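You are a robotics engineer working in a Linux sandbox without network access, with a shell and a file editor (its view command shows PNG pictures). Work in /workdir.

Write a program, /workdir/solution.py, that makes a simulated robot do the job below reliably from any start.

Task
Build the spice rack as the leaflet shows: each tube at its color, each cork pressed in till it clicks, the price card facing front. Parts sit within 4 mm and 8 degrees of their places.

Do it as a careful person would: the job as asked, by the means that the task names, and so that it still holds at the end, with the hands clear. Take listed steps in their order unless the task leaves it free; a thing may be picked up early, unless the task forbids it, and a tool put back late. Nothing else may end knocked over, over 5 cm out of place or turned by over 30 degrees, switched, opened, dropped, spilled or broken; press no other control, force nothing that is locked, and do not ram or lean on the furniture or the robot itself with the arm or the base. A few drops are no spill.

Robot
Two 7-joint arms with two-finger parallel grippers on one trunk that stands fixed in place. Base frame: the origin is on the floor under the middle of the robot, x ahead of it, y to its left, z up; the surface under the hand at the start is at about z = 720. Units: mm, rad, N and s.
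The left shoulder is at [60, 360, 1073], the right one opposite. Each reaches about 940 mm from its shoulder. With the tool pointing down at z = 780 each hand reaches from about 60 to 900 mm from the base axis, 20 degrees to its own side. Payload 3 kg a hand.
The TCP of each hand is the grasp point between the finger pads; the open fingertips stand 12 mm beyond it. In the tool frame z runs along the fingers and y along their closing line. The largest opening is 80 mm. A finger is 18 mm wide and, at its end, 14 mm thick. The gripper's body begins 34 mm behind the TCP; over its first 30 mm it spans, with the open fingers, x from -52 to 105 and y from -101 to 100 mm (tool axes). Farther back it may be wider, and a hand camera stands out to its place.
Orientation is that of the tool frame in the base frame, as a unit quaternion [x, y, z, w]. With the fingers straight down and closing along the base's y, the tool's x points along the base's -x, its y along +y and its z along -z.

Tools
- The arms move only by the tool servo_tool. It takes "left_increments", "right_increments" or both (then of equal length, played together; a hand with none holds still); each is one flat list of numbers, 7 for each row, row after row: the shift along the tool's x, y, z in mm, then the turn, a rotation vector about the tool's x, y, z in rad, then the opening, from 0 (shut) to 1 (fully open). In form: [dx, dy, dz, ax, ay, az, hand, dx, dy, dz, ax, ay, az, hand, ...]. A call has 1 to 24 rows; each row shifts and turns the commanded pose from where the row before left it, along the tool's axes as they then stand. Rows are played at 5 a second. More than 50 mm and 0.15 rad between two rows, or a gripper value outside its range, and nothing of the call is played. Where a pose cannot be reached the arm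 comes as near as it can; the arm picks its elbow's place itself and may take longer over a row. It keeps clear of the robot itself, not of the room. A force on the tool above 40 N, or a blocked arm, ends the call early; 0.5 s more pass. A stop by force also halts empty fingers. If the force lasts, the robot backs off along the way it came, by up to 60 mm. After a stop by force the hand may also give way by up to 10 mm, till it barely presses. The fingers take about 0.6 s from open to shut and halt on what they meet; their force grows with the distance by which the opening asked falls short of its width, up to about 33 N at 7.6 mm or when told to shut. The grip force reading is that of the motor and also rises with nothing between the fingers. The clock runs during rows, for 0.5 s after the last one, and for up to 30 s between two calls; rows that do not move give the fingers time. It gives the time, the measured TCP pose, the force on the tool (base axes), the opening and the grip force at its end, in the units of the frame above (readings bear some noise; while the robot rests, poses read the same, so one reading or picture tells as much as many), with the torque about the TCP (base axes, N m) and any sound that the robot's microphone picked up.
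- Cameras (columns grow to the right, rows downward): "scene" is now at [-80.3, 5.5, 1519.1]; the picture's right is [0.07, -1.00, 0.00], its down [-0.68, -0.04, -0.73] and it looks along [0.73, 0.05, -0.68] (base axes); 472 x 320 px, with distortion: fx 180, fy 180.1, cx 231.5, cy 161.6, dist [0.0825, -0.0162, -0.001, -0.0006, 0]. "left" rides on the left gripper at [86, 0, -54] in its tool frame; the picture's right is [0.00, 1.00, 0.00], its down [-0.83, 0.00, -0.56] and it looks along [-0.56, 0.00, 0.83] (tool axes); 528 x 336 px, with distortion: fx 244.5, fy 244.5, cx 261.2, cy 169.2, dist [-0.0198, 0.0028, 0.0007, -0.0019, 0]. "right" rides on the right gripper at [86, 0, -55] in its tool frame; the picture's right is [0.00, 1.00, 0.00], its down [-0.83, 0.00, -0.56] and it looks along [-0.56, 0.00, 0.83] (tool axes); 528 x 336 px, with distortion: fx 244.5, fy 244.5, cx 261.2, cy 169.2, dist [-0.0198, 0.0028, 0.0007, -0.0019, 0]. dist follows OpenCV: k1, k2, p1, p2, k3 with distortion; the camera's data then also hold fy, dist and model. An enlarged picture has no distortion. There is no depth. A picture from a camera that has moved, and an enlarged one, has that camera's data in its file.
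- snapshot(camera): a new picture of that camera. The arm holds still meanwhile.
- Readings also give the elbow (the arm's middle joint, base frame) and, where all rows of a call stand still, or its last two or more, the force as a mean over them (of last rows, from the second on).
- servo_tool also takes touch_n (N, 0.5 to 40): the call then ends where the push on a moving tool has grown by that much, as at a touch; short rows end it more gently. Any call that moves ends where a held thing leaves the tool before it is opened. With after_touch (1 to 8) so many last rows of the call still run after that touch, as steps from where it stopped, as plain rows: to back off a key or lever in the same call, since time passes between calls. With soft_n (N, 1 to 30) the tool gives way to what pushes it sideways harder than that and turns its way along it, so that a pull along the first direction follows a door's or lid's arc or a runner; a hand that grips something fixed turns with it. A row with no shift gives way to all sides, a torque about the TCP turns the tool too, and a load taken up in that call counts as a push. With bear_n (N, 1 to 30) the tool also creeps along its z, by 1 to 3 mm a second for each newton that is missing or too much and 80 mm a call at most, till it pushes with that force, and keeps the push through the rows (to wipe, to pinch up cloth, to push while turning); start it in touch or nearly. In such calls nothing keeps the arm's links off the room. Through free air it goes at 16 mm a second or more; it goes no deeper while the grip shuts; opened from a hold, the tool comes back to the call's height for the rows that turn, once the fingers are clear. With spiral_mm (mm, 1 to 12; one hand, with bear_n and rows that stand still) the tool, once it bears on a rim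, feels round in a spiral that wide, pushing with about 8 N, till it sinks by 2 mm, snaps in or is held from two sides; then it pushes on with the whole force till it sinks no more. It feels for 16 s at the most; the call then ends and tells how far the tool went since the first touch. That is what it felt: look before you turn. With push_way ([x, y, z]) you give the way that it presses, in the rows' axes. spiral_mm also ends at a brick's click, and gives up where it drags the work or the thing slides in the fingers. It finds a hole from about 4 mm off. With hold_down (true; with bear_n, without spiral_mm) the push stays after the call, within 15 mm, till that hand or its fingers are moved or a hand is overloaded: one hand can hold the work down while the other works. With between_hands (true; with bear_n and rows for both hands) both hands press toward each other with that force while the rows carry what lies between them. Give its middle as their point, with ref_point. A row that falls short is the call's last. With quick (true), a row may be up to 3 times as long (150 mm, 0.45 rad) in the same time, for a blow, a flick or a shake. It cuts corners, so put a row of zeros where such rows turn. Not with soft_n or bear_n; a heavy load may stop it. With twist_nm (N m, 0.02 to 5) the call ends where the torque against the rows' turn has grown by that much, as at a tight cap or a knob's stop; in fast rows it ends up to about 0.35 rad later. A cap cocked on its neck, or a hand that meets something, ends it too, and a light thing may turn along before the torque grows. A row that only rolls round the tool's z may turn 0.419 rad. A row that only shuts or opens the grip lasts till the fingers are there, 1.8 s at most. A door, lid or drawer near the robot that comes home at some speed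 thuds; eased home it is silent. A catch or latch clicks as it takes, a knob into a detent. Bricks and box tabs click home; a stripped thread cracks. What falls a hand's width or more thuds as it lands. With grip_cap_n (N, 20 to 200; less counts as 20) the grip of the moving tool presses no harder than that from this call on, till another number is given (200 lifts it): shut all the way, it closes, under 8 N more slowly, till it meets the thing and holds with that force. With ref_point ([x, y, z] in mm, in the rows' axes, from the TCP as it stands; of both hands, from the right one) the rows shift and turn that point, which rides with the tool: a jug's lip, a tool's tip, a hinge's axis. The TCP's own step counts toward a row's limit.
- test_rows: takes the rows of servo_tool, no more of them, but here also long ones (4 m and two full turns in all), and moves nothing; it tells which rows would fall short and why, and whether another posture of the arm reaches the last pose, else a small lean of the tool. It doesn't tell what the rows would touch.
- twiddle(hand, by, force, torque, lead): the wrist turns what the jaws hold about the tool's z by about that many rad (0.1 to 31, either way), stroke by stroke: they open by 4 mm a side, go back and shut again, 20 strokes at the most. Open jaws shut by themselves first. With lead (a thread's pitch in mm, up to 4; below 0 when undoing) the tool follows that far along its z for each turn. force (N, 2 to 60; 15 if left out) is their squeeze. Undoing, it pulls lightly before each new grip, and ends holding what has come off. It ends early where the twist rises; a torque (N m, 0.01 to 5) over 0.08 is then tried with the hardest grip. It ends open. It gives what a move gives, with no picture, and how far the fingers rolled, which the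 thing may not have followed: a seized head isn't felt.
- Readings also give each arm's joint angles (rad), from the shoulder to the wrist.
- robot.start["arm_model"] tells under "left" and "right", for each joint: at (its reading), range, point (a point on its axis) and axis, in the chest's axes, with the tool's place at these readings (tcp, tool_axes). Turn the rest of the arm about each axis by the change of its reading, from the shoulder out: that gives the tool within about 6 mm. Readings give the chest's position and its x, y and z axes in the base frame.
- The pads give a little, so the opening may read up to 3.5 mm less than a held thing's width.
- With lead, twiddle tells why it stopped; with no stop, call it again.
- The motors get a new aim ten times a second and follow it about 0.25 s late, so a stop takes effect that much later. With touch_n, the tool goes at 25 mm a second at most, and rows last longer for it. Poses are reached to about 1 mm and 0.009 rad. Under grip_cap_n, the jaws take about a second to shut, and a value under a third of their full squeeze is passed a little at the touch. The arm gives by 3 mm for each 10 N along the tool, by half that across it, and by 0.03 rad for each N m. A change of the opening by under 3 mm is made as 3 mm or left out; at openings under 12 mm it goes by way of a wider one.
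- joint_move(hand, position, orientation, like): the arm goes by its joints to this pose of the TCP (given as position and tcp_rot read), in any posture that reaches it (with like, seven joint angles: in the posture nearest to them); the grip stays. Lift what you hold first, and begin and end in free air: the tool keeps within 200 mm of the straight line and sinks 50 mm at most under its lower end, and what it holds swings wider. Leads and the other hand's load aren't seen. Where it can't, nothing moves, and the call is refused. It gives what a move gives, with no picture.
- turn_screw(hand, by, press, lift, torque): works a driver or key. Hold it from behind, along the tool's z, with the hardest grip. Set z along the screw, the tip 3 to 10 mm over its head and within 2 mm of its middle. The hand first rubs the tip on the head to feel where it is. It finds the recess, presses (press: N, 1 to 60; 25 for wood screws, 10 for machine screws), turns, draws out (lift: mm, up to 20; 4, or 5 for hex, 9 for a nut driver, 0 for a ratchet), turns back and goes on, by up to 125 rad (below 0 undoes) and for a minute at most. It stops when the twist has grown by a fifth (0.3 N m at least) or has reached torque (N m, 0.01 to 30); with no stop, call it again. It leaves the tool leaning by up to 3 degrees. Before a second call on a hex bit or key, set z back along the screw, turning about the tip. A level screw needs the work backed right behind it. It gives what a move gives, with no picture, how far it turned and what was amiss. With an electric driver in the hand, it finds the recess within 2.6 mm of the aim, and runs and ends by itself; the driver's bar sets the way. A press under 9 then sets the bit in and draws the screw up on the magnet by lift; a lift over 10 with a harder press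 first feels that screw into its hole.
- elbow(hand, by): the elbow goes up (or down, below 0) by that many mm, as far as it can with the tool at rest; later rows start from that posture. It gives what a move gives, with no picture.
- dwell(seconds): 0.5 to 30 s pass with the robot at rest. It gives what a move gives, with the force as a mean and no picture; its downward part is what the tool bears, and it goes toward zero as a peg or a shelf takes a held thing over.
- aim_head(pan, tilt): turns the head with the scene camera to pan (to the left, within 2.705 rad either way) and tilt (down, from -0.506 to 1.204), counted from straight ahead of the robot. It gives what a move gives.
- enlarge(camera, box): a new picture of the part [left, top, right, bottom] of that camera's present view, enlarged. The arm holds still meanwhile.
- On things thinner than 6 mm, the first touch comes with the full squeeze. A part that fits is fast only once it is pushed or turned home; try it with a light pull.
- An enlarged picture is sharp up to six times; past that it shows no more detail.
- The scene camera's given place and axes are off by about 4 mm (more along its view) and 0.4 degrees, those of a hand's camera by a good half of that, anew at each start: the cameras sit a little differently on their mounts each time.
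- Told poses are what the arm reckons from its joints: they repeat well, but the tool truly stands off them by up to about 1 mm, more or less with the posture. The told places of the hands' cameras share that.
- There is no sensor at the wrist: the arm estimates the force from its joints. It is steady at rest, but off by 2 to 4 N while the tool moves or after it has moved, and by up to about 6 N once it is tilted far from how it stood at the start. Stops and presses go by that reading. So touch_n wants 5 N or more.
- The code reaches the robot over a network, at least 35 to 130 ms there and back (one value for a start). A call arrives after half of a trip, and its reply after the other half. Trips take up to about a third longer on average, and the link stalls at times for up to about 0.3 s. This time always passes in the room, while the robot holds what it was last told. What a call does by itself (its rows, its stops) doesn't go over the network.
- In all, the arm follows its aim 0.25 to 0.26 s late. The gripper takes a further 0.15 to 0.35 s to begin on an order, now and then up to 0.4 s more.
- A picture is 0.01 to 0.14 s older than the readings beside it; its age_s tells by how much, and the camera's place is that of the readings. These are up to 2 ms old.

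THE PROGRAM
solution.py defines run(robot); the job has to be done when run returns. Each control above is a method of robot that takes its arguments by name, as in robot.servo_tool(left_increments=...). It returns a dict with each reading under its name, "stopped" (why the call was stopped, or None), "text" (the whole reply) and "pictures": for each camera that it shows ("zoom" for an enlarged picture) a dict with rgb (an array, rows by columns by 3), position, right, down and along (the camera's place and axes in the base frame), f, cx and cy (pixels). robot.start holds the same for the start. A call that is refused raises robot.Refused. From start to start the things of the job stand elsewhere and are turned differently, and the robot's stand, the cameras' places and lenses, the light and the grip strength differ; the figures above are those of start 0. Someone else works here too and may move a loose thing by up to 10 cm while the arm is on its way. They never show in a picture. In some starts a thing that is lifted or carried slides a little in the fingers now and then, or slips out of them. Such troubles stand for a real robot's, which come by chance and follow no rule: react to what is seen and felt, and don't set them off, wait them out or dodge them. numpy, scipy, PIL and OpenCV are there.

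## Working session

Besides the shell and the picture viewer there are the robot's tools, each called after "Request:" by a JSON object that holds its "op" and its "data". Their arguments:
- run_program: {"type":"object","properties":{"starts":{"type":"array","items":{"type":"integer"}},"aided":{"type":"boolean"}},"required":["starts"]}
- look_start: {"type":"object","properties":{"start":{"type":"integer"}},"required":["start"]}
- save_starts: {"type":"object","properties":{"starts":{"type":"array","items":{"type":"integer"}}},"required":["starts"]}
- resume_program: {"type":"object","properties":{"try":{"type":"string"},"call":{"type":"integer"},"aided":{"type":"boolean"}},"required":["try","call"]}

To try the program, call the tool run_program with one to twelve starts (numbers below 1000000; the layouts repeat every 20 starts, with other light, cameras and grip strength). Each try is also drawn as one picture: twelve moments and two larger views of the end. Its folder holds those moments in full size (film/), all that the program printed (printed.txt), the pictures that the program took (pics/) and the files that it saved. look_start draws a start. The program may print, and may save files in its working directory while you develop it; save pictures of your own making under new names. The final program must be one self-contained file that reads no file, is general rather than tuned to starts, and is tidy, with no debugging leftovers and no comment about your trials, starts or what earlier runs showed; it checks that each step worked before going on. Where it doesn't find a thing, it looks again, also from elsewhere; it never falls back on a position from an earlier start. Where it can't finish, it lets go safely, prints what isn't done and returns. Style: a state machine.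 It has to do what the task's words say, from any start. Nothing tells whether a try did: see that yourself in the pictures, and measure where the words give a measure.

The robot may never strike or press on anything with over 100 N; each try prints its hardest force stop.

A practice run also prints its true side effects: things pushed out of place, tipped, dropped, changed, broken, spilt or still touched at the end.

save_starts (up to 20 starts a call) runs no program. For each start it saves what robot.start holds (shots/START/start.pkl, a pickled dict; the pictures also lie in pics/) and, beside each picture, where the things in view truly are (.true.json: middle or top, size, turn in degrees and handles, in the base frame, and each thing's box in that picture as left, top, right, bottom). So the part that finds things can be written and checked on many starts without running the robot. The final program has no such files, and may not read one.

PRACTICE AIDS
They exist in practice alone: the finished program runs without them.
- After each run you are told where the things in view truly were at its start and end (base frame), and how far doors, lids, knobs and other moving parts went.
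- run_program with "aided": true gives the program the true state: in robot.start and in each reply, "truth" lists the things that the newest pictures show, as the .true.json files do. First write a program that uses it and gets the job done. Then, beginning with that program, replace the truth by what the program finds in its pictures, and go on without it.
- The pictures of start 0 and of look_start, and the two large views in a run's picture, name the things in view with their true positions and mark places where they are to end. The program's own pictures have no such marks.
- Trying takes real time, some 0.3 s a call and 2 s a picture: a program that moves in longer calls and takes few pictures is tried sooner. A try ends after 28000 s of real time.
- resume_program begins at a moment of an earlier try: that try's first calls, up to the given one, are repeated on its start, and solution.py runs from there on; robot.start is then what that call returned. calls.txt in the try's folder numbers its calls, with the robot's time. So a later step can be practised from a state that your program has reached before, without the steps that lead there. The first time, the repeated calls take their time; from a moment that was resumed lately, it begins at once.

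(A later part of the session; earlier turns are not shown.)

```bash
cd /workdir && sed -n 1000,1330p src/final.py
```

```text
        foot = self.board + (12 if kind is RAILS else 1)
        points = self.ground[~covered(self.ground, known)] + (foot - shape.low[2]) * Z
        matcher = Matcher(shape, COLOURS.get(kind.name), views, foot + kind.sunk, known)
        spin = np.degrees(8 / shape.high[:2].max())
        rests = [turn(Z, heading) for heading in np.arange(-90, 90, spin)] if kind.symmetry else [np.eye(4)]
        spans = (8, 8, 0, 0, 0, spin if kind.symmetry else 0)
        guesses = [matcher.guesses(seed, frame(spot(seed)), spans, 1)[0].pose
                   for seed in matcher.seeds(points, rests, 5 + 4 * kind.count)]
        slack = (3, 3, 3, 0, 0, 3 if kind.symmetry else 0)
        fits = [matcher.refine(guess, frame(spot(guess)), slack) for guess in guesses]
        found = []
        for fit in sorted(fits, key=lambda fit: -fit.score):
            if fit.score > SEEN and not shape.meets_any(fit.pose, known + found, 4):
                found.append((shape, fit.pose))
        return [pose for _, pose in found]

    def find_fallen(self, part, views):
        """The likeliest poses of a round part that lies, leans or stands outside its holder."""
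        shape = part.kind.shape
        matcher = Matcher(shape, COLOURS[part.name], views, others=self.scene(part))
        ground = self.ground[~covered(self.ground, self.known_parts(part))]
        points = np.vstack([ground + (self.board + support) * Z for support in SUPPORTS])
        feet = [shape.foot(seed) for lean in (90, 0) for seed in matcher.seeds(points, shape.rests(lean), 6)]
        feet = [foot for n, foot in enumerate(feet) if all(norm(foot - other) > 12 for other in feet[:n])]
        return self.fit_rests(part, views, feet)

    def fit_rests(self, part, views, feet):
        """The poses in which the views may show a round part at rest near one of the feet."""
        shape = part.kind.shape
        matcher = Matcher(shape, COLOURS[part.name], views, others=self.scene(part))
        starts = [frame(foot) @ rest for lean in part.kind.leans for rest in shape.rests(lean) for foot in feet]
        guesses = [matcher.guesses(start, frame(spot(start)), (9, 9, 6, 0, 0, 0), 1, grid=3)[0]
                   for start in starts]
        fits = []
        for guess in sorted(guesses, key=lambda guess: -guess.score)[:8]:
            tilt = 6 * lies(guess.pose)
            spans, slack = (4, 2, 4, 2 * tilt, 3 * tilt, 0), (4, 3, 3, tilt, tilt, 0)
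            fits.append(matcher.fit(guess.pose, spans, slack, guess.pose, count=1))
        return [fit.pose for fit in fits if matcher.confirms(fit) and self.supports(shape.foot(fit.pose))
                and not covered(spot(fit.pose), self.known_parts(part))]

    def likeliest(self, part, poses, views, floor=-np.inf):
        """The pose that fits the views best, or None; a lying tube's ends are told by its clear neck."""
        def neck_shows(pose):
            matcher = Matcher(NECK, None, views, others=[*self.scene(part), (TUBE, pose)])
            return matcher.score(pose) + matcher.share(pose)

        pose = max(poses, key=self.matcher(part, views, floor).score, default=None)
        if part.kind is TUBES and pose is not None and lies(pose):
            return max(pose, TUBE.upended(pose), key=neck_shows)
        return pose

    def find_lost(self, part, views):
        """Looks for the part where it was being taken to, and all over the board."""
        goals = [goal for goal in self.open_places() if goal.name == part.name and goal.attempts]
        poses = [pose for pose in (self.sight(part, goal, views) for goal in goals) if pose is not None]
        poses += self.find_fallen(part, views) if part.kind.rescues else []
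        part.pose, part.sunk = self.likeliest(part, poses, views), 0
        for goal in goals:
            if goal.holds(part.pose):
                part.sunk = goal.depth
                part.at = goal if part.kind is not CORKS and goal.seats(part.pose) else None

    def take_stock(self, views):
        """Looks in the holders for the parts whose places aren't known."""
        for kind in (RAILS, ENDS, CARDS, CORKS, TUBES):
            missing = [part for part in self.parts if part.kind is kind and part.pose is None]
            poses = self.find_standing(kind, views) if missing else []
            holders = [holder for holder in self.holders if holder.kind is kind]
            if kind.rescues and len(holders) >= kind.count:
                poses = [pose for pose in poses if any(holder.holds(pose, 7) for holder in holders)]
            poses = poses[:len(missing)]
            if not poses:
                continue
            if kind is TUBES:
                by_name = {part.name: part for part in missing}
                colours = [self.spice_colour(pose, views) for pose in poses]
                missing = [by_name[name] for name in name_colours(colours, list(by_name))]
            height = np.median([spot(pose)[2] for pose in poses])
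            for part, pose in zip(missing, poses):
                part.pose, part.sunk = raised(pose, height - spot(pose)[2]), kind.sunk
                if kind is CARDS and not self.shows_print(part.pose):
                    part.pose = part.pose @ turn(Z, 180)
                if not any(holder.holds(part.pose) for holder in self.holders):
                    self.holders.append(Place(kind.name, kind, part.pose, kind.sunk, in_rack=False))

    def sight(self, part, goal, views):
        """The part's pose if the views show it in the place, seated or not; else None."""
        kind = part.kind
        lean, spin = 2 * (kind is not CORKS), 2 * bool(kind.symmetry)
        floor = spot(goal.pose)[2] + kind.shape.low[2] + min(goal.depth, 12) * (kind is not RAILS)
        matcher = self.matcher(part, views, floor)
        fit = matcher.fit(raised(goal.pose, 5), (2, 2, 8, 0, 0, 0), (2, 2, 2, lean, lean, spin))
        return fit.pose if matcher.confirms(fit) else None

    def measure(self, job):
        """The pose of the part under the hand, or None; one that strayed may rest otherwise than it seemed."""
        part, shape = job.part, job.part.kind.shape
        if part.strayed:
            views = self.look_with_both(spot(part.pose), 2 * shape.radius + 50)
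        else:
            views = [self.look(job.arm, spot(part.pose), 2 * shape.high[:2].max() + 60)]
        floor = spot(part.pose)[2] + shape.low[2] + part.sunk
        matcher, spin = self.matcher(part, views, floor), 3 if part.kind.symmetry else 0
        if part.fallen:
            fit = matcher.fit(job.pick, (4, 8, 8, 8, 8, 0), (3, 3, 3, 5, 5, 0), job.pick)
        else:
            fit = matcher.fit(job.pick, (8, 8, 0, 0, 0, spin), (3, 3, 0.5, 0, 0, spin))
        poses = [fit.pose] if matcher.confirms(fit) else []
        if part.strayed:
            rivals = self.fit_rests(part, views, [shape.foot(part.pose)])
            poses += [pose for pose in rivals if not poses or lean_of(pose, fit.pose) > UPRIGHT]
        return self.likeliest(part, poses, views, floor)

    def measure_hold(self, job, views):
        """Finds how the part lies in the fingers, slid or swung as well; tells whether that is clear."""
        hand, matcher = job.arm.pose, self.matcher(job.part, views)
        slid = matcher.fit(job.held_pose, (16, 0, 20, 0, 0, 0), (5, 0.5, 5, 0.15, 0, 0.15), hand)
        swung = matcher.fit(job.held_pose, (16, 0, 20, 0, 22, 0), (5, 0.5, 5, 0.15, 5, 0.15), hand)
        fit = swung if swung.score > slid.score + 1.8 / job.part.kind.shape.radius else slid
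        if fit.score > SEEN:
            job.hold = inv(hand) @ fit.pose
        return fit.score > FAIRLY_SEEN

    def sees_rack(self, arm, held=()):
        """Whether the arm sees the base in its place; trims the arm's view so that they agree."""
        view = self.look(arm, spot(self.base), 210)
        matcher = Matcher(BASE, WOOD, [view], others=[*self.known_parts(), *held])
        fit = matcher.fit(self.base, (0, 0, 0, 0.8, 0.8, 0), (0, 0, 0, 0.4, 0.4, 0.1), view.pose, count=2)
        if fit.score > PLAINLY_SEEN:
            arm.trim = self.base @ inv(fit.pose) @ arm.trim
        return fit.score > PLAINLY_SEEN

    def find_rack(self, views):
        """Finds the rack again, which stands loose, and takes its places and parts along."""
        found = self.find_base(views, [spot(self.base)[2]], 0)
        if found is not None:
            for each in self.places + [part for part in self.parts if part.at]:
                each.pose = found @ inv(self.base) @ each.pose
            self.base = found

    def find_mouth(self, job, views):
        """Whether the views show the cork's tube, which leans a little; puts the seat over its mouth."""
        tube = min((part for part in self.parts if part.kind is TUBES and part.at),
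                   key=lambda part: norm(spot(part.pose) - spot(job.seat)))
        others = [*self.known_parts(tube), job.load]
        matcher = Matcher(TUBE, COLOURS[tube.name], views, spot(tube.at.pose)[2] + 26, others)
        fit = matcher.fit(tube.at.pose, (4, 4, 1, 0, 0, 0), (3, 3, 0.7, 0, 0, 0), count=6, grid=1)
        if fit.score > SEEN:
            job.goal.pose[:2, 3] = job.seat[:2, 3] = spot(fit.pose)[:2]
        return fit.score > SEEN

    def shows_print(self, pose):
        """Whether the card's side toward the robot is the printed one, which is partly dark."""
        arm = min(self.arms, key=lambda arm: norm(spot(arm.pose) - spot(pose)))
        view = self.look(arm, spot(pose), 100)
        face = place(pose, [(-1.5, y, z) for y in range(-24, 25, 3) for z in range(-4, 19, 2)])
        ink, paper = np.percentile(view.sample(view.colours, view.project(face))[:, 2], (20, 85))
        return ink < paper - 0.3

    def read_labels(self, views):
        """The colours of the swatches on the base's front, hole by hole."""
        colours = []
        for y in HOLES:
            swatch = [(BASE.low[0], y + along, z) for along in range(-10, 11, 2) for z in (3.2, 4, 4.8)]
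            points = place(self.base, swatch)
            readings = [view.colour_at(points) for view in views if view.sees(points).all()]
            if not readings:
                raise Trouble("a swatch on the base is out of sight")
            colours.append(np.mean(readings, axis=0))
        return name_colours(colours, list(SPICES))

    def spice_colour(self, pose, views):
        """The colour of the spice in a tube, from the view that looks most nearly down into it."""
        points = place(pose, TUBE.core[:4])
        whole = [view for view in views if view.sees(points).all()] or views
        return min(whole, key=lambda view: norm((spot(view.pose) - spot(pose))[:2])).colour_at(points)

    def list_places(self, labels):
        """The rack's places in the order of the leaflet's steps."""
        def seat(x, y, z):
            return self.base @ frame((x, y, BASE.high[2] + z))

        holes = dict(zip(labels, HOLES))
        return ([Place("end", ENDS, seat(ROW, y, 25), 11) for y in END_SLOTS]
                + [Place("rail", RAILS, seat(ROW, 0, 54), 11)]
                + [Place(name, TUBES, seat(ROW, holes[name], 38), 70) for name in SPICES]
                + [Place("cork", CORKS, seat(ROW, y, 90), 10) for y in HOLES]
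                + [Place("card", CARDS, seat(CARD_SLOT, 0, 13), 12)])


# ---------------------------------------------------------------- planning

MARGINS = (6, 5, 4, 3, 2, 1)    # of room round the hand, the widest first
BETWEEN_TUBES = (55, 45)        # headings at which the fingers pass the next tubes in the row
ROLLS = (0, 12, -12)            # of the hand about a lying part's axis
# How a round part is put down where the rail has been: how far ahead and aside, its heading and its lean.
BENCH_POSES = ((40, -50, 0, 0), (0, 0, 0, 90), (0, 0, -30, 90), (0, 0, 30, 90),
               (0, 50, 0, 90), (0, 50, 180, 115))


class Planner(Finder):
    """Chooses the part, the arm and the grip, and a stop on the way where no one grip will do."""

    def vacant(self, places):
        return [each for each in places if not each.kind.shape.meets_any(each.pose, self.scene(), 2)]

    def free_holders(self, kind, near):
        free = self.vacant(holder for holder in self.holders if holder.kind is kind)
        return sorted(free, key=lambda holder: norm(spot(holder.pose) - spot(near)))

    def benches(self, kind):
        """The free places in which a round part can stand or lie where the rail has been."""
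        spots = [spot(holder.pose) for holder in self.holders if holder.kind is RAILS and kind.leans]
        poses = [frame((x + ahead, y + aside, self.board)) @ kind.shape.resting(heading, lean)
                 for x, y, _ in spots for ahead, aside, heading, lean in BENCH_POSES]
        return self.vacant(Place(kind.name, kind, pose, 0, in_rack=False) for pose in poses)

    def plan(self, goal):
        """The next transfer toward the goal: of a part that is almost there, else of a stray, else of any."""
        spares = [part for part in self.parts
                  if part.name == goal.name and part.pose is not None and not part.at]
        spares.sort(key=lambda part: abs(spot(inv(goal.pose) @ part.pose)[1]))
        there = [part for part in spares if goal.holds(part.pose)]
        strays = [part for part in spares if self.astray(part)]
        holders, benches = self.free_holders(goal.kind, goal.pose), self.benches(goal.kind)
        if there:
            return self.route(there, goal, holders)
        return (self.route(strays, goal, holders + benches) or self.lay_down(strays, benches)
                or self.route(spares, goal, holders) or self.route(spares, goal, benches))

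    def route(self, parts, goal, stops):
        """The transfer of one of the parts that leaves most room: to the goal, or to a stop on the way."""
        for margin in MARGINS if parts else ():
            onward = (stop for stop in stops
                      if self.transfer([Part(goal.name, goal.kind, stop.pose)], goal, margin))
            for target in itertools.chain([goal], onward):
                job = self.transfer(parts, target, margin)
                if job:
                    return job
        return None

    def lay_down(self, parts, benches):
        """A transfer of a fallen part to any of the benches, from where it is easier to take."""
        fallen = [part for part in parts if part.fallen]
        jobs = (self.transfer(fallen, bench, margin) for margin in MARGINS[::2] for bench in benches)
        return next(filter(None, jobs), None)

    def transfer(self, parts, goal, margin):
        """A transfer by an arm and a grip that reach both one of the parts and the goal, or None."""
        for part in parts:
            from_rack = goal.in_rack and goal.holds(part.pose)
            for arm in sorted(self.arms, key=lambda arm: norm(spot(part.pose) - arm.shoulder)):
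                for heading, pitch, ahead, above in part.kind.rescues if part.fallen else part.kind.grips:
                    hold = inv(turn(Z, heading) @ frame((ahead, 0, above)) @ attitude(0, pitch))
                    pick = self.facing(part.pose, part, arm, hold, margin, from_rack)
                    if pick is None:
                        continue
                    seat = self.facing(goal.pose, part, arm, hold, margin, goal.in_rack)
                    if seat is not None:
                        return Transfer(part, goal, arm, hold, pick, seat)
        return None

    def facing(self, pose, part, arm, hold, margin, in_rack=False):
        """The same pose, turned within the part's symmetry so that the arm can hold it there, or None."""
        symmetry, away = part.kind.symmetry, arm.bearing_to(spot(pose))
        pointing = bearing((pose @ inv(hold))[:3, 2])
        if symmetry:
            spins = [symmetry * round((away - bearing(pose[:3, 0])) / symmetry)]
        elif lies(pose):
            spins = ROLLS
        elif in_rack:
            spins = bearing(self.base[:3, 0]) - pointing - arm.sign * np.array(BETWEEN_TUBES)
        else:
            spins = away - pointing + np.array(sorted(range(-30, 31, 3), key=abs))
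        poses = (pose @ turn(Z, spin * np.sign(pose[2, 2])) for spin in spins)
        poses = (pose for pose in poses if symmetry or arm.wrist_allows(pose @ inv(hold)))
        return next((pose for pose in poses if self.within_reach(arm, pose @ inv(hold), part, margin)), None)

    def within_reach(self, arm, pose, part, margin):
        """Whether the arm gets to the pose with its hand clear of the other things, both by the margin."""
        things = self.scene(part)
        leeway = margin / 2 - 3.5    # the fingers are rounder than their shape, and they feel their way
        return (arm.spare_reach(pose) > 2 * margin
                and HAND_BODY.lowest(pose) > self.board + margin
                and part.kind.fingertips.lowest(pose) > self.board + leeway
                and not HAND_BODY.meets_any(pose, things + self.holder_tops(), margin)
                and not part.kind.fingertips.meets_any(pose, things, leeway))

    def clear_height(self, job):
        """How high the part's foot has to be to pass over what stands near its way."""
        carried = job.part.kind.shape
        way = np.linspace(spot(job.pick), spot(job.seat), 20)[:, :2]
        tops = [spot(pose)[2] + carried.low[2] + depth
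                for pose, depth in ((job.pick, job.part.sunk), (job.seat, job.goal.depth))]
        for shape, pose in self.known_parts(job.part):
            near = norm(shape.high[:2]) + norm(carried.high[:2]) + 15
            if norm(way - spot(pose)[:2], axis=1).min() < near:
                tops.append(spot(pose)[2] + shape.high[2])
        return max(tops) + 25


# ---------------------------------------------------------------- the job

LOOK_HEIGHT = 55.0              # of the hand over a part that it looks at
SEATED = 5.5                    # the most that a part stops short of its seat once it has gone in
TOUCH, PRESSES = 7.0, (22, 30)  # N
MOST_TAMPS, MOST_MISSES, MOST_ATTEMPTS, MOST_TROUBLES = 2, 3, 10, 12


class State(Enum):
    SURVEY = auto()
    CHOOSE = auto()
    SEARCH = auto()
    LOCATE = auto()
    GRASP = auto()
    CARRY = auto()
    ALIGN = auto()
    INSERT = auto()
    PRESS = auto()
    RELEASE = auto()
    TAMP = auto()
    VERIFY = auto()
    PUT_BACK = auto()
    RECOVER = auto()
    INSPECT = auto()
    FINISH = auto()


class Builder(Planner):
    """The state machine: each state is the method of its name, which gives the next state."""
```

```bash
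cd /workdir && sed -n 1330,1620p src/final.py
```

```text
    """The state machine: each state is the method of its name, which gives the next state."""

    def __init__(self, robot):
        super().__init__(robot)
        self.job, self.troubles, self.in_doubt = None, 0, False

    def run(self):
        state = State.SURVEY
        while state:
            try:
                state = getattr(self, state.name.lower())()
            except Trouble as trouble:
                print(f"{state.name.lower()}: {trouble}")
                self.troubles += 1
                if state is State.FINISH:
                    break
                state = State.RECOVER if self.troubles < MOST_TROUBLES else State.FINISH
        missing = [each.name for each in self.open_places()] if self.places else ["everything"]
        print("not done: " + ", ".join(missing) if missing else "the rack is built")

    def survey(self):
        """Finds the base, trues the cameras on it, reads its colours and finds the parts."""
        for x, y, z in LOOKOUTS[self.troubles % len(LOOKOUTS):]:
            for arm in sorted(self.arms, key=lambda arm: arm.sign * spot(arm.pose)[1]):
                arm.travel(frame((x, arm.sign * y, z)) @ attitude(180, -10), z)
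            wide = self.look_with_both()
            self.ground, self.base = self.find_board(wide), None
            if self.ground is not None:
                self.base = self.find_base(wide, TABLE_HEIGHT + np.array([0, 18, 36]), 12)
            if self.base is not None:
                break
        else:
            return State.FINISH
        fronts = self.look_with_both(spot(self.base), 250)
        for arm in self.arms:
            self.stand_by(arm)
        sides, tops = self.look_with_both(spot(self.base), 210), []
        for arm in self.arms:
            views = self.scan(arm)
            centre_camera(arm.camera, views)
            tops += views
        self.base = calibrate([arm.camera for arm in self.arms], fronts + sides + tops, self.base)
        self.places = self.list_places(self.read_labels(fronts))
        self.parts = [Part(each.name, each.kind) for each in self.places]
        self.take_stock(tops)
        return State.CHOOSE

    def choose(self):
        """Plans a transfer for the first of the leaflet's steps that isn't done."""
        self.job, goals = None, self.open_places()
        if not goals:
            return State.INSPECT
        if self.in_doubt:
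            return State.SEARCH
        step = [goal for goal in goals if goal.kind is goals[0].kind and goal.attempts < MOST_ATTEMPTS]
        for goal in step:
            self.job = self.plan(goal)
            if self.job:
                goal.attempts += 1
                return State.TAMP if self.job.corking and goal.seats(self.job.pick) else State.LOCATE
        if not step:
            return State.FINISH
        self.in_doubt = True
        raise Trouble(f"no {step[0].kind.name} is in sight and within reach")

    def search(self):
        """Looks at the whole board again, each time from elsewhere."""
        self.searches, self.in_doubt = self.searches + 1, False
        for arm in self.arms:
            self.stand_by(arm)
        views = [view for arm in self.arms for view in self.scan(arm)]
        for part in filter(self.astray, self.parts):
            part.pose = None
        self.find_rack(views)
        self.take_stock(views)
        for part in self.parts:
            if part.pose is None:
                part.strayed = True
                self.find_lost(part, views)
        return State.CHOOSE

    def locate(self):
        """Measures the part from close above, since it may have been moved."""
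        job, part, kind = self.job, self.job.part, self.job.part.kind
        self.stand_by(self.other(job.arm))
        job.arm.opening = min(kind.width + 2 * kind.room + 6, Arm.FULL_GAP)
        self.travel(job.arm, raised(job.hand_for(job.pick), LOOK_HEIGHT))
        part.pose = self.measure(job)
        if part.pose is None:
            self.lose(part)
        if part.pose is None or norm(rotation_vector(inv(job.pick) @ part.pose)) > UPRIGHT:
            return State.CHOOSE
        job.pick = part.pose
        for holder in self.holders:
            if holder.seats(part.pose):
                holder.pose = part.pose
        return State.GRASP

    def grasp(self):
        job, arm = self.job, self.job.arm
        target = job.hand_for(job.pick)
        arm.go(raised(target, 30), 20)
        touched = arm.feel(spot(target) - spot(arm.aim), 10, 3)
        if touched and norm(spot(arm.pose) - spot(target)) > 3:
            raise Trouble(f"the fingers met something at the {job.part.kind.name}")
        job.grasped = arm.pose
        arm.grip(0, grip_cap_n=20 if job.part.kind is CARDS else 200)
        self.check_hold()
        job.hold = frame((spot(inv(job.grasped) @ job.pick) - spot(job.hold)) * (1, 0, 1)) @ job.hold
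        job.part.pose, arm.clicked = None, False
        return State.CARRY

    def carry(self):
        """Draws the part out of its holder and takes it over its place."""
        job, arm = self.job, self.job.arm
        arm.go(raised(arm.aim, job.part.sunk + 8), 8)
        height = self.clear_height(job) - job.part.kind.shape.low[2] + spot(inv(job.hold))[2]
        if max(lean_of(job.pick), lean_of(job.seat)) > UPRIGHT:
            height = max(height, self.board + TRAVEL_HEIGHT)
        target = job.hand_for(raised(job.seat, job.goal.depth + 25))
        clear_of_mouth = frame(-15 * job.corking * unit(target[:3, 2] * (1, 1, 0)))
        arm.travel(clear_of_mouth @ target, height)
        return State.ALIGN

    def align(self):
        """Checks with both cameras how the part lies in the fingers, and that its place is still there."""
        job, arm, shape = self.job, self.job.arm, self.job.part.kind.shape
        self.check_hold()
        as_expected = not job.goal.in_rack or self.sees_rack(self.other(arm), [job.load])
        centre, span = spot(job.held_pose) - 12 * job.corking * Z, 2 * shape.radius + 50
        views = [self.look(arm, centre, span - 2 * shape.high[2]),
                 self.look(self.other(arm), centre, min(span + 20 * job.corking, 230))]
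        hold_is_clear = self.measure_hold(job, views)
        if job.corking:
            as_expected &= self.find_mouth(job, views) and hold_is_clear
        if not as_expected and self.first_doubt(job.goal):
            return State.PUT_BACK
        feasible = job.misses < MOST_MISSES and self.within_reach(arm, job.hand_for(job.seat), job.part, 0)
        return State.INSERT if feasible or not job.goal.in_rack else State.PUT_BACK

    def insert(self):
        """Lowers the part by touch; where it stops on a rim, feels round for the hole or starts afresh."""
        job, arm, goal = self.job, self.job.arm, self.job.goal
        nudge = place(turn(Z, 140 * (job.misses + 2 * goal.attempts)), 0.6 * job.misses * X)
        above = frame(nudge) @ raised(job.seat, goal.depth + 5)
        arm.settle(job.hand_for(above), place(above, goal.kind.shape.low * Z))
        arm.feel(-Z * (self.short_of_seat() + (4 if goal.in_rack else -1)), TOUCH)
        if self.holding() and self.short_of_seat() > SEATED and not job.corking:
            arm.spiral(4, 8)
        self.check_hold()
        if self.short_of_seat() < SEATED or job.misses >= MOST_MISSES:
            return State.PRESS if job.corking else State.RELEASE
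        job.misses += 1
        arm.go(raised(arm.aim, goal.depth + 5 - self.short_of_seat()), 8)
        return State.CARRY

    def press(self):
        self.press_till_click()
        return State.RELEASE

    def release(self):
        job = self.job
        self.let_go()
        job.part.pose, job.part.sunk = job.seat, job.goal.depth
        return State.VERIFY

    def tamp(self):
        """Presses a cork that hasn't clicked yet with the shut fingertips."""
        job, arm = self.job, self.job.arm
        self.stand_by(self.other(arm))
        arm.grip(0)
        arm.clicked = False
        self.travel(arm, frame(place(job.seat, 45 * Z), job.hand_for(job.seat)[:3, :3]))
        self.press_till_click()
        arm.go(raised(arm.aim, LOOK_HEIGHT), 15)
        arm.grip(Arm.FULL_GAP / 2)
        job.goal.tamps += 1
        if not arm.clicked:
            print("a cork was pressed, but no click was heard")
        return State.VERIFY

    def verify(self):
        """A cork is done at its click, any other part once the cameras see it seated."""
        job, part, goal = self.job, self.job.part, self.job.goal
        if job.corking and job.arm.clicked:
            part.at = goal
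            return State.CHOOSE
        span = min(2 * part.kind.shape.radius + 40, 230)
        part.pose = None if part.fallen else self.sight(part, goal, self.look_with_both(spot(job.seat), span))
        if part.pose is None:
            self.lose(part)
        elif goal.in_rack and goal.seats(part.pose) and (goal.tamps >= MOST_TAMPS or not job.corking):
            part.at = goal
        return State.CHOOSE

    def put_back(self):
        """Sends the held part to a holder or a bench, so that both hands are free for a fresh look."""
        job, self.in_doubt = self.job, True
        for goal in self.free_holders(job.part.kind, job.grasped) + self.benches(job.part.kind):
            seat = self.facing(goal.pose, job.part, job.arm, job.hold, 0)
            if seat is not None and not goal.holds(job.seat):
                job.pick, job.seat, job.goal, job.misses = job.seat, seat, goal, 0
                return State.CARRY
        return State.FINISH

    def recover(self):
        """Goes on with a part that is still held; else backs off and looks for it again."""
        for arm in self.arms:
            arm.aim = arm.pose
        job = self.job
        if self.holding():
            job.misses += 1
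            if job.corking and job.arm.clicked:
                return State.RELEASE
            return State.CARRY if job.misses < MOST_MISSES else State.PUT_BACK
        if job:
            self.let_go()
            self.lose(job.part)
        return State.CHOOSE if self.parts else State.SURVEY

    def inspect(self):
        """A last look at the parts that show on the finished rack."""
        for arm in self.arms:
            self.stand_by(arm)
        if all([self.sees_rack(arm) for arm in self.arms]):
            views = [self.look(arm, place(self.base, (0, 70 * arm.sign, 60)), 200) for arm in self.arms]
            for part in self.parts:
                if part.kind in (CORKS, CARDS) and self.sight(part, part.at, views) is None:
                    self.lose(part)
        return State.CHOOSE if self.open_places() else State.FINISH

    def finish(self):
        """Sets down what is still held, if it can where it was taken from, and takes the hands clear."""
        if self.holding():
            arm = self.job.arm
            with suppress(Trouble):
                arm.travel(raised(self.job.grasped, self.job.part.sunk + 25), self.board + 230)
            arm.feel(-Z * (spot(arm.aim)[2] - self.board), TOUCH)
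            self.let_go()
        if self.base is not None:
            for arm in self.arms:
                self.stand_by(arm)
        return None

    # ---- what the states share

    def holding(self):
        job = self.job
        return job is not None and job.arm.opening == 0 and abs(job.arm.gap - job.part.kind.width) < 4

    def check_hold(self):
        if not self.holding():
            raise Trouble(f"the {self.job.part.kind.name} is not in the fingers")

    def first_doubt(self, goal):
        """Asks for a fresh look at everything, once for each place; tells whether this was that once."""
        first, goal.rechecked = not goal.rechecked, True
        self.in_doubt |= first
        return first

    def lose(self, part):
        part.pose = part.at = None
        part.strayed = self.in_doubt = True

    def short_of_seat(self):
        return spot(self.job.held_pose)[2] - spot(self.job.seat)[2]

    def press_till_click(self):
        for force in PRESSES:
            if not self.job.arm.clicked:
                self.job.arm.feel(-40 * Z, force, 2)

    def let_go(self):
        arm, kind = self.job.arm, self.job.part.kind
        arm.grip(kind.width + 2 * kind.room)
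        arm.go(raised(arm.aim, LOOK_HEIGHT), 15)


def run(robot):
    Builder(robot).run()
```

```bash
cd /workdir && cat dev/sub.py && cat dev/ld.py && cat dev/t6.py && cat dev/t24.py && cat dev/t30.py && cat /tmp/plan_new.txt | head -40
```

```text
def sub(f,a,b):
    f='/workdir/src/'+f; s=open(f).read(); assert s.count(a)==1,(a,s.count(a)); open(f,'w').write(s.replace(a,b))
def between(f,a,b,new):
    f='/workdir/src/'+f; s=open(f).read(); i=s.index(a); j=s.index(b,i+1); open(f,'w').write(s[:i]+new+s[j:])
import sys,pickle,time,glob
sys.path.insert(0,'/workdir')
exec(open('/workdir/src/final.py').read())
from mont import mont
np.set_printoptions(precision=2,suppress=True,linewidth=200)
def img(p): return cv2.imdecode(p['jpg'],1)
class Data:
    def __init__(s,run):
        s.dir=glob.glob(f'/workdir/runs/{run}*')[0]; s.d=pickle.load(open(s.dir+'/data.pkl','rb')); s.pics=s.d['pics']; s.fits=s.d['fits']; s.base=s.d['base']
        s.cams={h:Camera(c,b) for h,(c,b) in s.d['cams'].items()}
    def view(s,i):
        p=s.pics[i]; v=View(dict(p,rgb=img(p)[...,::-1]),s.cams[p['side']],p.get('trim',np.eye(4))@p['hands'][p['side']=='right'][1],[(hand_shape(g),T) for g,T in p['hands']]); v.index=i; v.img=img(p); return v
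    def matcher(s,k):
        f=s.fits[k]; return Matcher(globals()[f['shape']],f['colour'],[s.view(i) for i in f['views']],f['floor'],[(globals()[n],p) for n,p in f['others']])
    def show(s,k,pose=None):
        m=s.matcher(k); ims=[draw(v,m.shape,s.fits[k]['out'] if pose is None else pose,m.floor,m.others) for v in m.views]
        for im in ims: cv2.putText(im,f"{k} {s.fits[k]['state']} {s.fits[k]['score']:.2f}",(3,14),0,.5,(0,255,255),1)
        return ims
def draw(view,shape,pose,floor=-np.inf,others=(),im=None,col=(255,0,255)):
    if im is None: im=view.img.copy()
    o=view.outline(shape,pose,floor,others)
    for u,r in zip(view.project(place(pose,o[:,:3])),o):
        cv2.circle(im,tuple(np.round(u).astype(int).tolist()),1,col if r[6:].any() else (255,255,0),-1)
    return im
def told(p): return frame(p['position'],Rotation.from_matrix(np.transpose([p[k] for k in('right','down','along')])).as_matrix())
def recal(D,told_axes=False):
    for h,c in D.cams.items():
        p=next(p for p in D.pics if p['side']==h); c.mount=inv(p['hands'][h=='right'][1])@told(p)
    if told_axes:
        M=turn((-26.8,-26.8,87.08))
        for p in D.pics: p['hands'][p['side']=='right'][1][:3,:3]=(told(p)@inv(M))[:3,:3]
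        for c in D.cams.values(): c.mount[:3,:3]=M[:3,:3]
    sv=[D.view(i) for i,p in enumerate(D.pics) if p['state']=='survey'][2:14]
    centre_camera(D.cams['left'],sv[4:8]); centre_camera(D.cams['right'],sv[8:12])
    old=D.base; D.base=calibrate(list(D.cams.values()),sv,D.base); return old
exec(open('dev/ld.py').read())
class R: pass
r=R(); r.start=pickle.load(open('shots/0/start.pkl','rb')); b=Builder(r)
b.base=frame((812,70,738)); b.places=b.list_places(list(SPICES)); b.parts=[Part(e.name,e.kind) for e in b.places]
T=dict(yellow=(857,393),red=(767,341),green=(857,289),cream=(767,445),brown=(767,289),pink=(857,341),black=(767,393),purple=(857,445))
P=[(672,305,767),(672,375,767),(677,70,745)]+[(*T[n],779) for n in SPICES]+[(x,y,744) for x in (747,812) for y in (-155,-207,-259,-311)]+[(667,-175,754)]
for p,q in zip(b.parts,P):
    p.pose=frame(q); p.sunk=p.kind.sunk; b.holders.append(Place(p.name,p.kind,p.pose,p.kind.sunk,False))
def margin(shape,pose,part):
    for m in range(0,16):
        if any(shape.meets(s,inv(pose)@o,m) for s,o in b.scene(part)): return m-1
    return 15
if __name__=='__main__':
  while True:
    t=time.time(); s=b.choose(); t=time.time()-t
    if s is not State.LOCATE: print(s); break
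    j=b.job; k=j.part.kind; F=Shape(fingers(k.width+2*k.room))
    a,c=j.pick@inv(j.hold),j.seat@inv(j.hold)
    print(f"{j.part.name:7s}{j.arm.side:6s}{spot(j.pick)} -> {spot(j.seat)} pitch {angle_between(-Z,a[:3,2]):.0f} reach {j.arm.spare_reach(a):.0f} {j.arm.spare_reach(c):.0f} body {margin(HAND_BODY,a,j.part)} {margin(HAND_BODY,c,j.part)} fingers {margin(F,a,j.part)} {margin(F,c,j.part)} {t:.1f}s")
    j.part.pose,j.part.at=j.seat,j.goal if j.goal.in_rack else None
src=open('dev/t6.py').read().split("if __name__")[0]
import sys,collections,numpy as np
def setup(done):
    g={}; exec(src,g); b=g['b']
    while len(b.open_places())>20-done:
        b.choose(); j=b.job; j.part.pose,j.part.at=j.seat,j.goal if j.goal.in_rack else None
    return g,b
def play(done,foot,h,lean):
    g,b=setup(done); globals().update({k:v for k,v in g.items() if k not in('b','r','play','setup')})
    b.choose(); part=b.job.part; part.pose=frame(foot)@part.kind.shape.resting(h-180,lean); part.sunk=0; steps=[]; t=time.time()
    try:
        while True:
            s=b.choose()
            if s is not State.LOCATE: break
            j=b.job
            if j.part is part: steps.append(f"{j.arm.side[0]}{angle_between(-Z,j.hold[:3,2]):.0f}"+('R' if j.goal.in_rack else 'B' if j.goal.depth==0 else 'H')+f"@{20-len(b.open_places())}")
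            j.part.pose,j.part.at=j.seat,j.goal if j.goal.in_rack else None
            if 100<lean_of(j.seat)<150: j.part.pose=raised(j.seat@turn(Y,25),-2)
    except Trouble as e: s='stuck'
    print(done,foot,f"lean {lean} head {h:.0f}",steps,s,f"{time.time()-t:.0f}s",flush=True)
for c in eval(sys.argv[1]): play(*c)
exec(open('dev/ld.py').read())
import os
NECK=Shape([Cylinder(35,50,22,clear=True)])
def walls(m,pose):
    o=[(v,r[(r[:,2]>36)&((abs(r[:,5])>.9)|(r[:,2]>49))&(norm(r[:,:2],axis=1)>10)]) for v,r in m.outlines(pose)]
    o=[(v,r) for v,r in o if len(r)>2]
    return sum(v.agreement(r,m.colour,pose,np.zeros((1,3)),0.8)[0] for v,r in o)/(5+sum(len(r) for v,r in o))
def pale(m,pose):
    out=[]
    for v in m.views:
        side=unit(np.cross(pose[:3,2],spot(v.pose)-spot(pose)))
        ax=place(pose,[(0,0,z) for z in (41,43,45,47)])
        inner=np.vstack([ax+side*s for s in (-7,-3.5,0,3.5,7)])
        if not v.sees(inner,m.others).all(): continue
        l=v.likeness_at(None,inner); c=v.likeness_at(m.colour,inner)
        out.append(np.mean(l*(c<.5)))
    return np.mean(out) if out else np.nan
for run in sorted(glob.glob('runs/03[3-9]_*')):
    if not os.path.exists(run+'/data.pkl'): continue
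    if not any('STRAY' in l and 'cork' not in l and 'lean' in l for l in open(run+'/log.txt')): continue
    D=Data(run[5:]); best={}
    for k,f in enumerate(D.fits):
        if f['shape']=='TUBE' and f['state'] in('search','locate') and lies(f['out']) and f['score']>.45:
            key=tuple(f['views'])
            if key not in best or f['score']>D.fits[best[key]]['score']: best[key]=k
    for key,k in best.items():
        f=D.fits[k]; m=D.matcher(k); p=f['out']; q=TUBE.upended(p)
        T=[t for i in key for t in (D.pics[i]['truth'] or []) if f['name'] in t['name']] if f['name']!='none' else [t for i in key for t in (D.pics[i]['truth'] or []) if 'tube' in t['name'] and norm(t['centre']-spot(p))<20]
        right='?'
        if T:
            c=np.array(T[-1]['centre']); right='p' if norm(c-spot(p))<norm(c-spot(q)) else 'q'; right+=f"{min(norm(c-spot(p)),norm(c-spot(q))):.0f}"
        print(run[5:],k,f['state'][:3],spot(p).round(),right,'whole %.2f %.2f'%(m.score(p),m.score(q)),'walls %.2f %.2f'%(walls(m,p),walls(m,q)),'pale %.2f %.2f'%(pale(m,p),pale(m,q)))
end    left  [672. 305. 767.] -> [824. -82. 772.] pitch 40 reach 273 12 body 15 15 fingers 15 15 0.1s
end    left  [672. 375. 767.] -> [824. 222. 772.] pitch 12 reach 224 63 body 14 7 fingers 15 15 0.0s
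rail   left  [677.  70. 745.] -> [824.  70. 801.] pitch 25 reach 138 11 body 15 15 fingers 15 15 0.0s
yellow left  [857. 393. 779.] -> [824. 189. 785.] pitch 30 reach 93 87 body 7 15 fingers -1 6 0.0s
red    left  [767. 341. 779.] -> [824. 155. 785.] pitch 30 reach 182 82 body 15 9 fingers 0 0 0.0s
green  left  [857. 289. 779.] -> [824. 121. 785.] pitch 30 reach 91 75 body 7 9 fingers -1 0 0.0s
cream  left  [767. 445. 779.] -> [824.  87. 785.] pitch 30 reach 177 66 body 15 9 fingers -1 0 0.0s
brown  left  [767. 289. 779.] -> [824.  53. 785.] pitch 30 reach 179 56 body 13 9 fingers 15 0 0.0s
pink   left  [857. 341. 779.] -> [824.  19. 785.] pitch 30 reach 94 44 body 15 9 fingers 15 0 0.0s
black  left  [767. 393. 779.] -> [824. -15. 785.] pitch 30 reach 181 32 body 15 9 fingers 15 0 0.0s
purple left  [857. 445. 779.] -> [824. -49. 785.] pitch 30 reach 89 18 body 15 9 fingers 15 0 0.0s
cork   left  [ 747. -155.  744.] -> [824. 189. 837.] pitch 36 reach 26 98 body 6 15 fingers 4 5 0.2s
cork   right [ 812. -155.  744.] -> [ 747. -155.  744.] pitch 30 reach 95 150 body 6 6 fingers 5 7 0.4s
cork   left  [ 747. -155.  744.] -> [824. 155. 837.] pitch 36 reach 26 93 body 6 15 fingers 4 3 0.1s
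cork   right [ 747. -207.  744.] -> [ 747. -155.  744.] pitch 30 reach 166 150 body 8 6 fingers 5 15 0.3s
cork   left  [ 747. -155.  744.] -> [824. 121. 837.] pitch 36 reach 26 86 body 6 12 fingers 15 3 0.2s
cork   right [ 812. -207.  744.] -> [824.  87. 837.] pitch 36 reach 113 13 body 8 15 fingers 5 2 0.0s
cork   right [ 747. -259.  744.] -> [824.  53. 837.] pitch 30 reach 176 18 body 12 15 fingers 6 2 0.0s
cork   right [ 812. -259.  744.] -> [824.  19. 837.] pitch 30 reach 115 32 body 14 15 fingers 5 2 0.0s
cork   right [ 747. -311.  744.] -> [824. -15. 837.] pitch 30 reach 181 45 body 15 15 fingers 15 2 0.0s
cork   right [ 812. -311.  744.] -> [824. -49. 837.] pitch 30 reach 120 57 body 15 15 fingers 15 2 0.0s
card   right [ 667. -175.  754.] -> [782.  70. 760.] pitch 45 reach 243 47 body 15 7 fingers 15 12 0.0s
State.INSPECT
```

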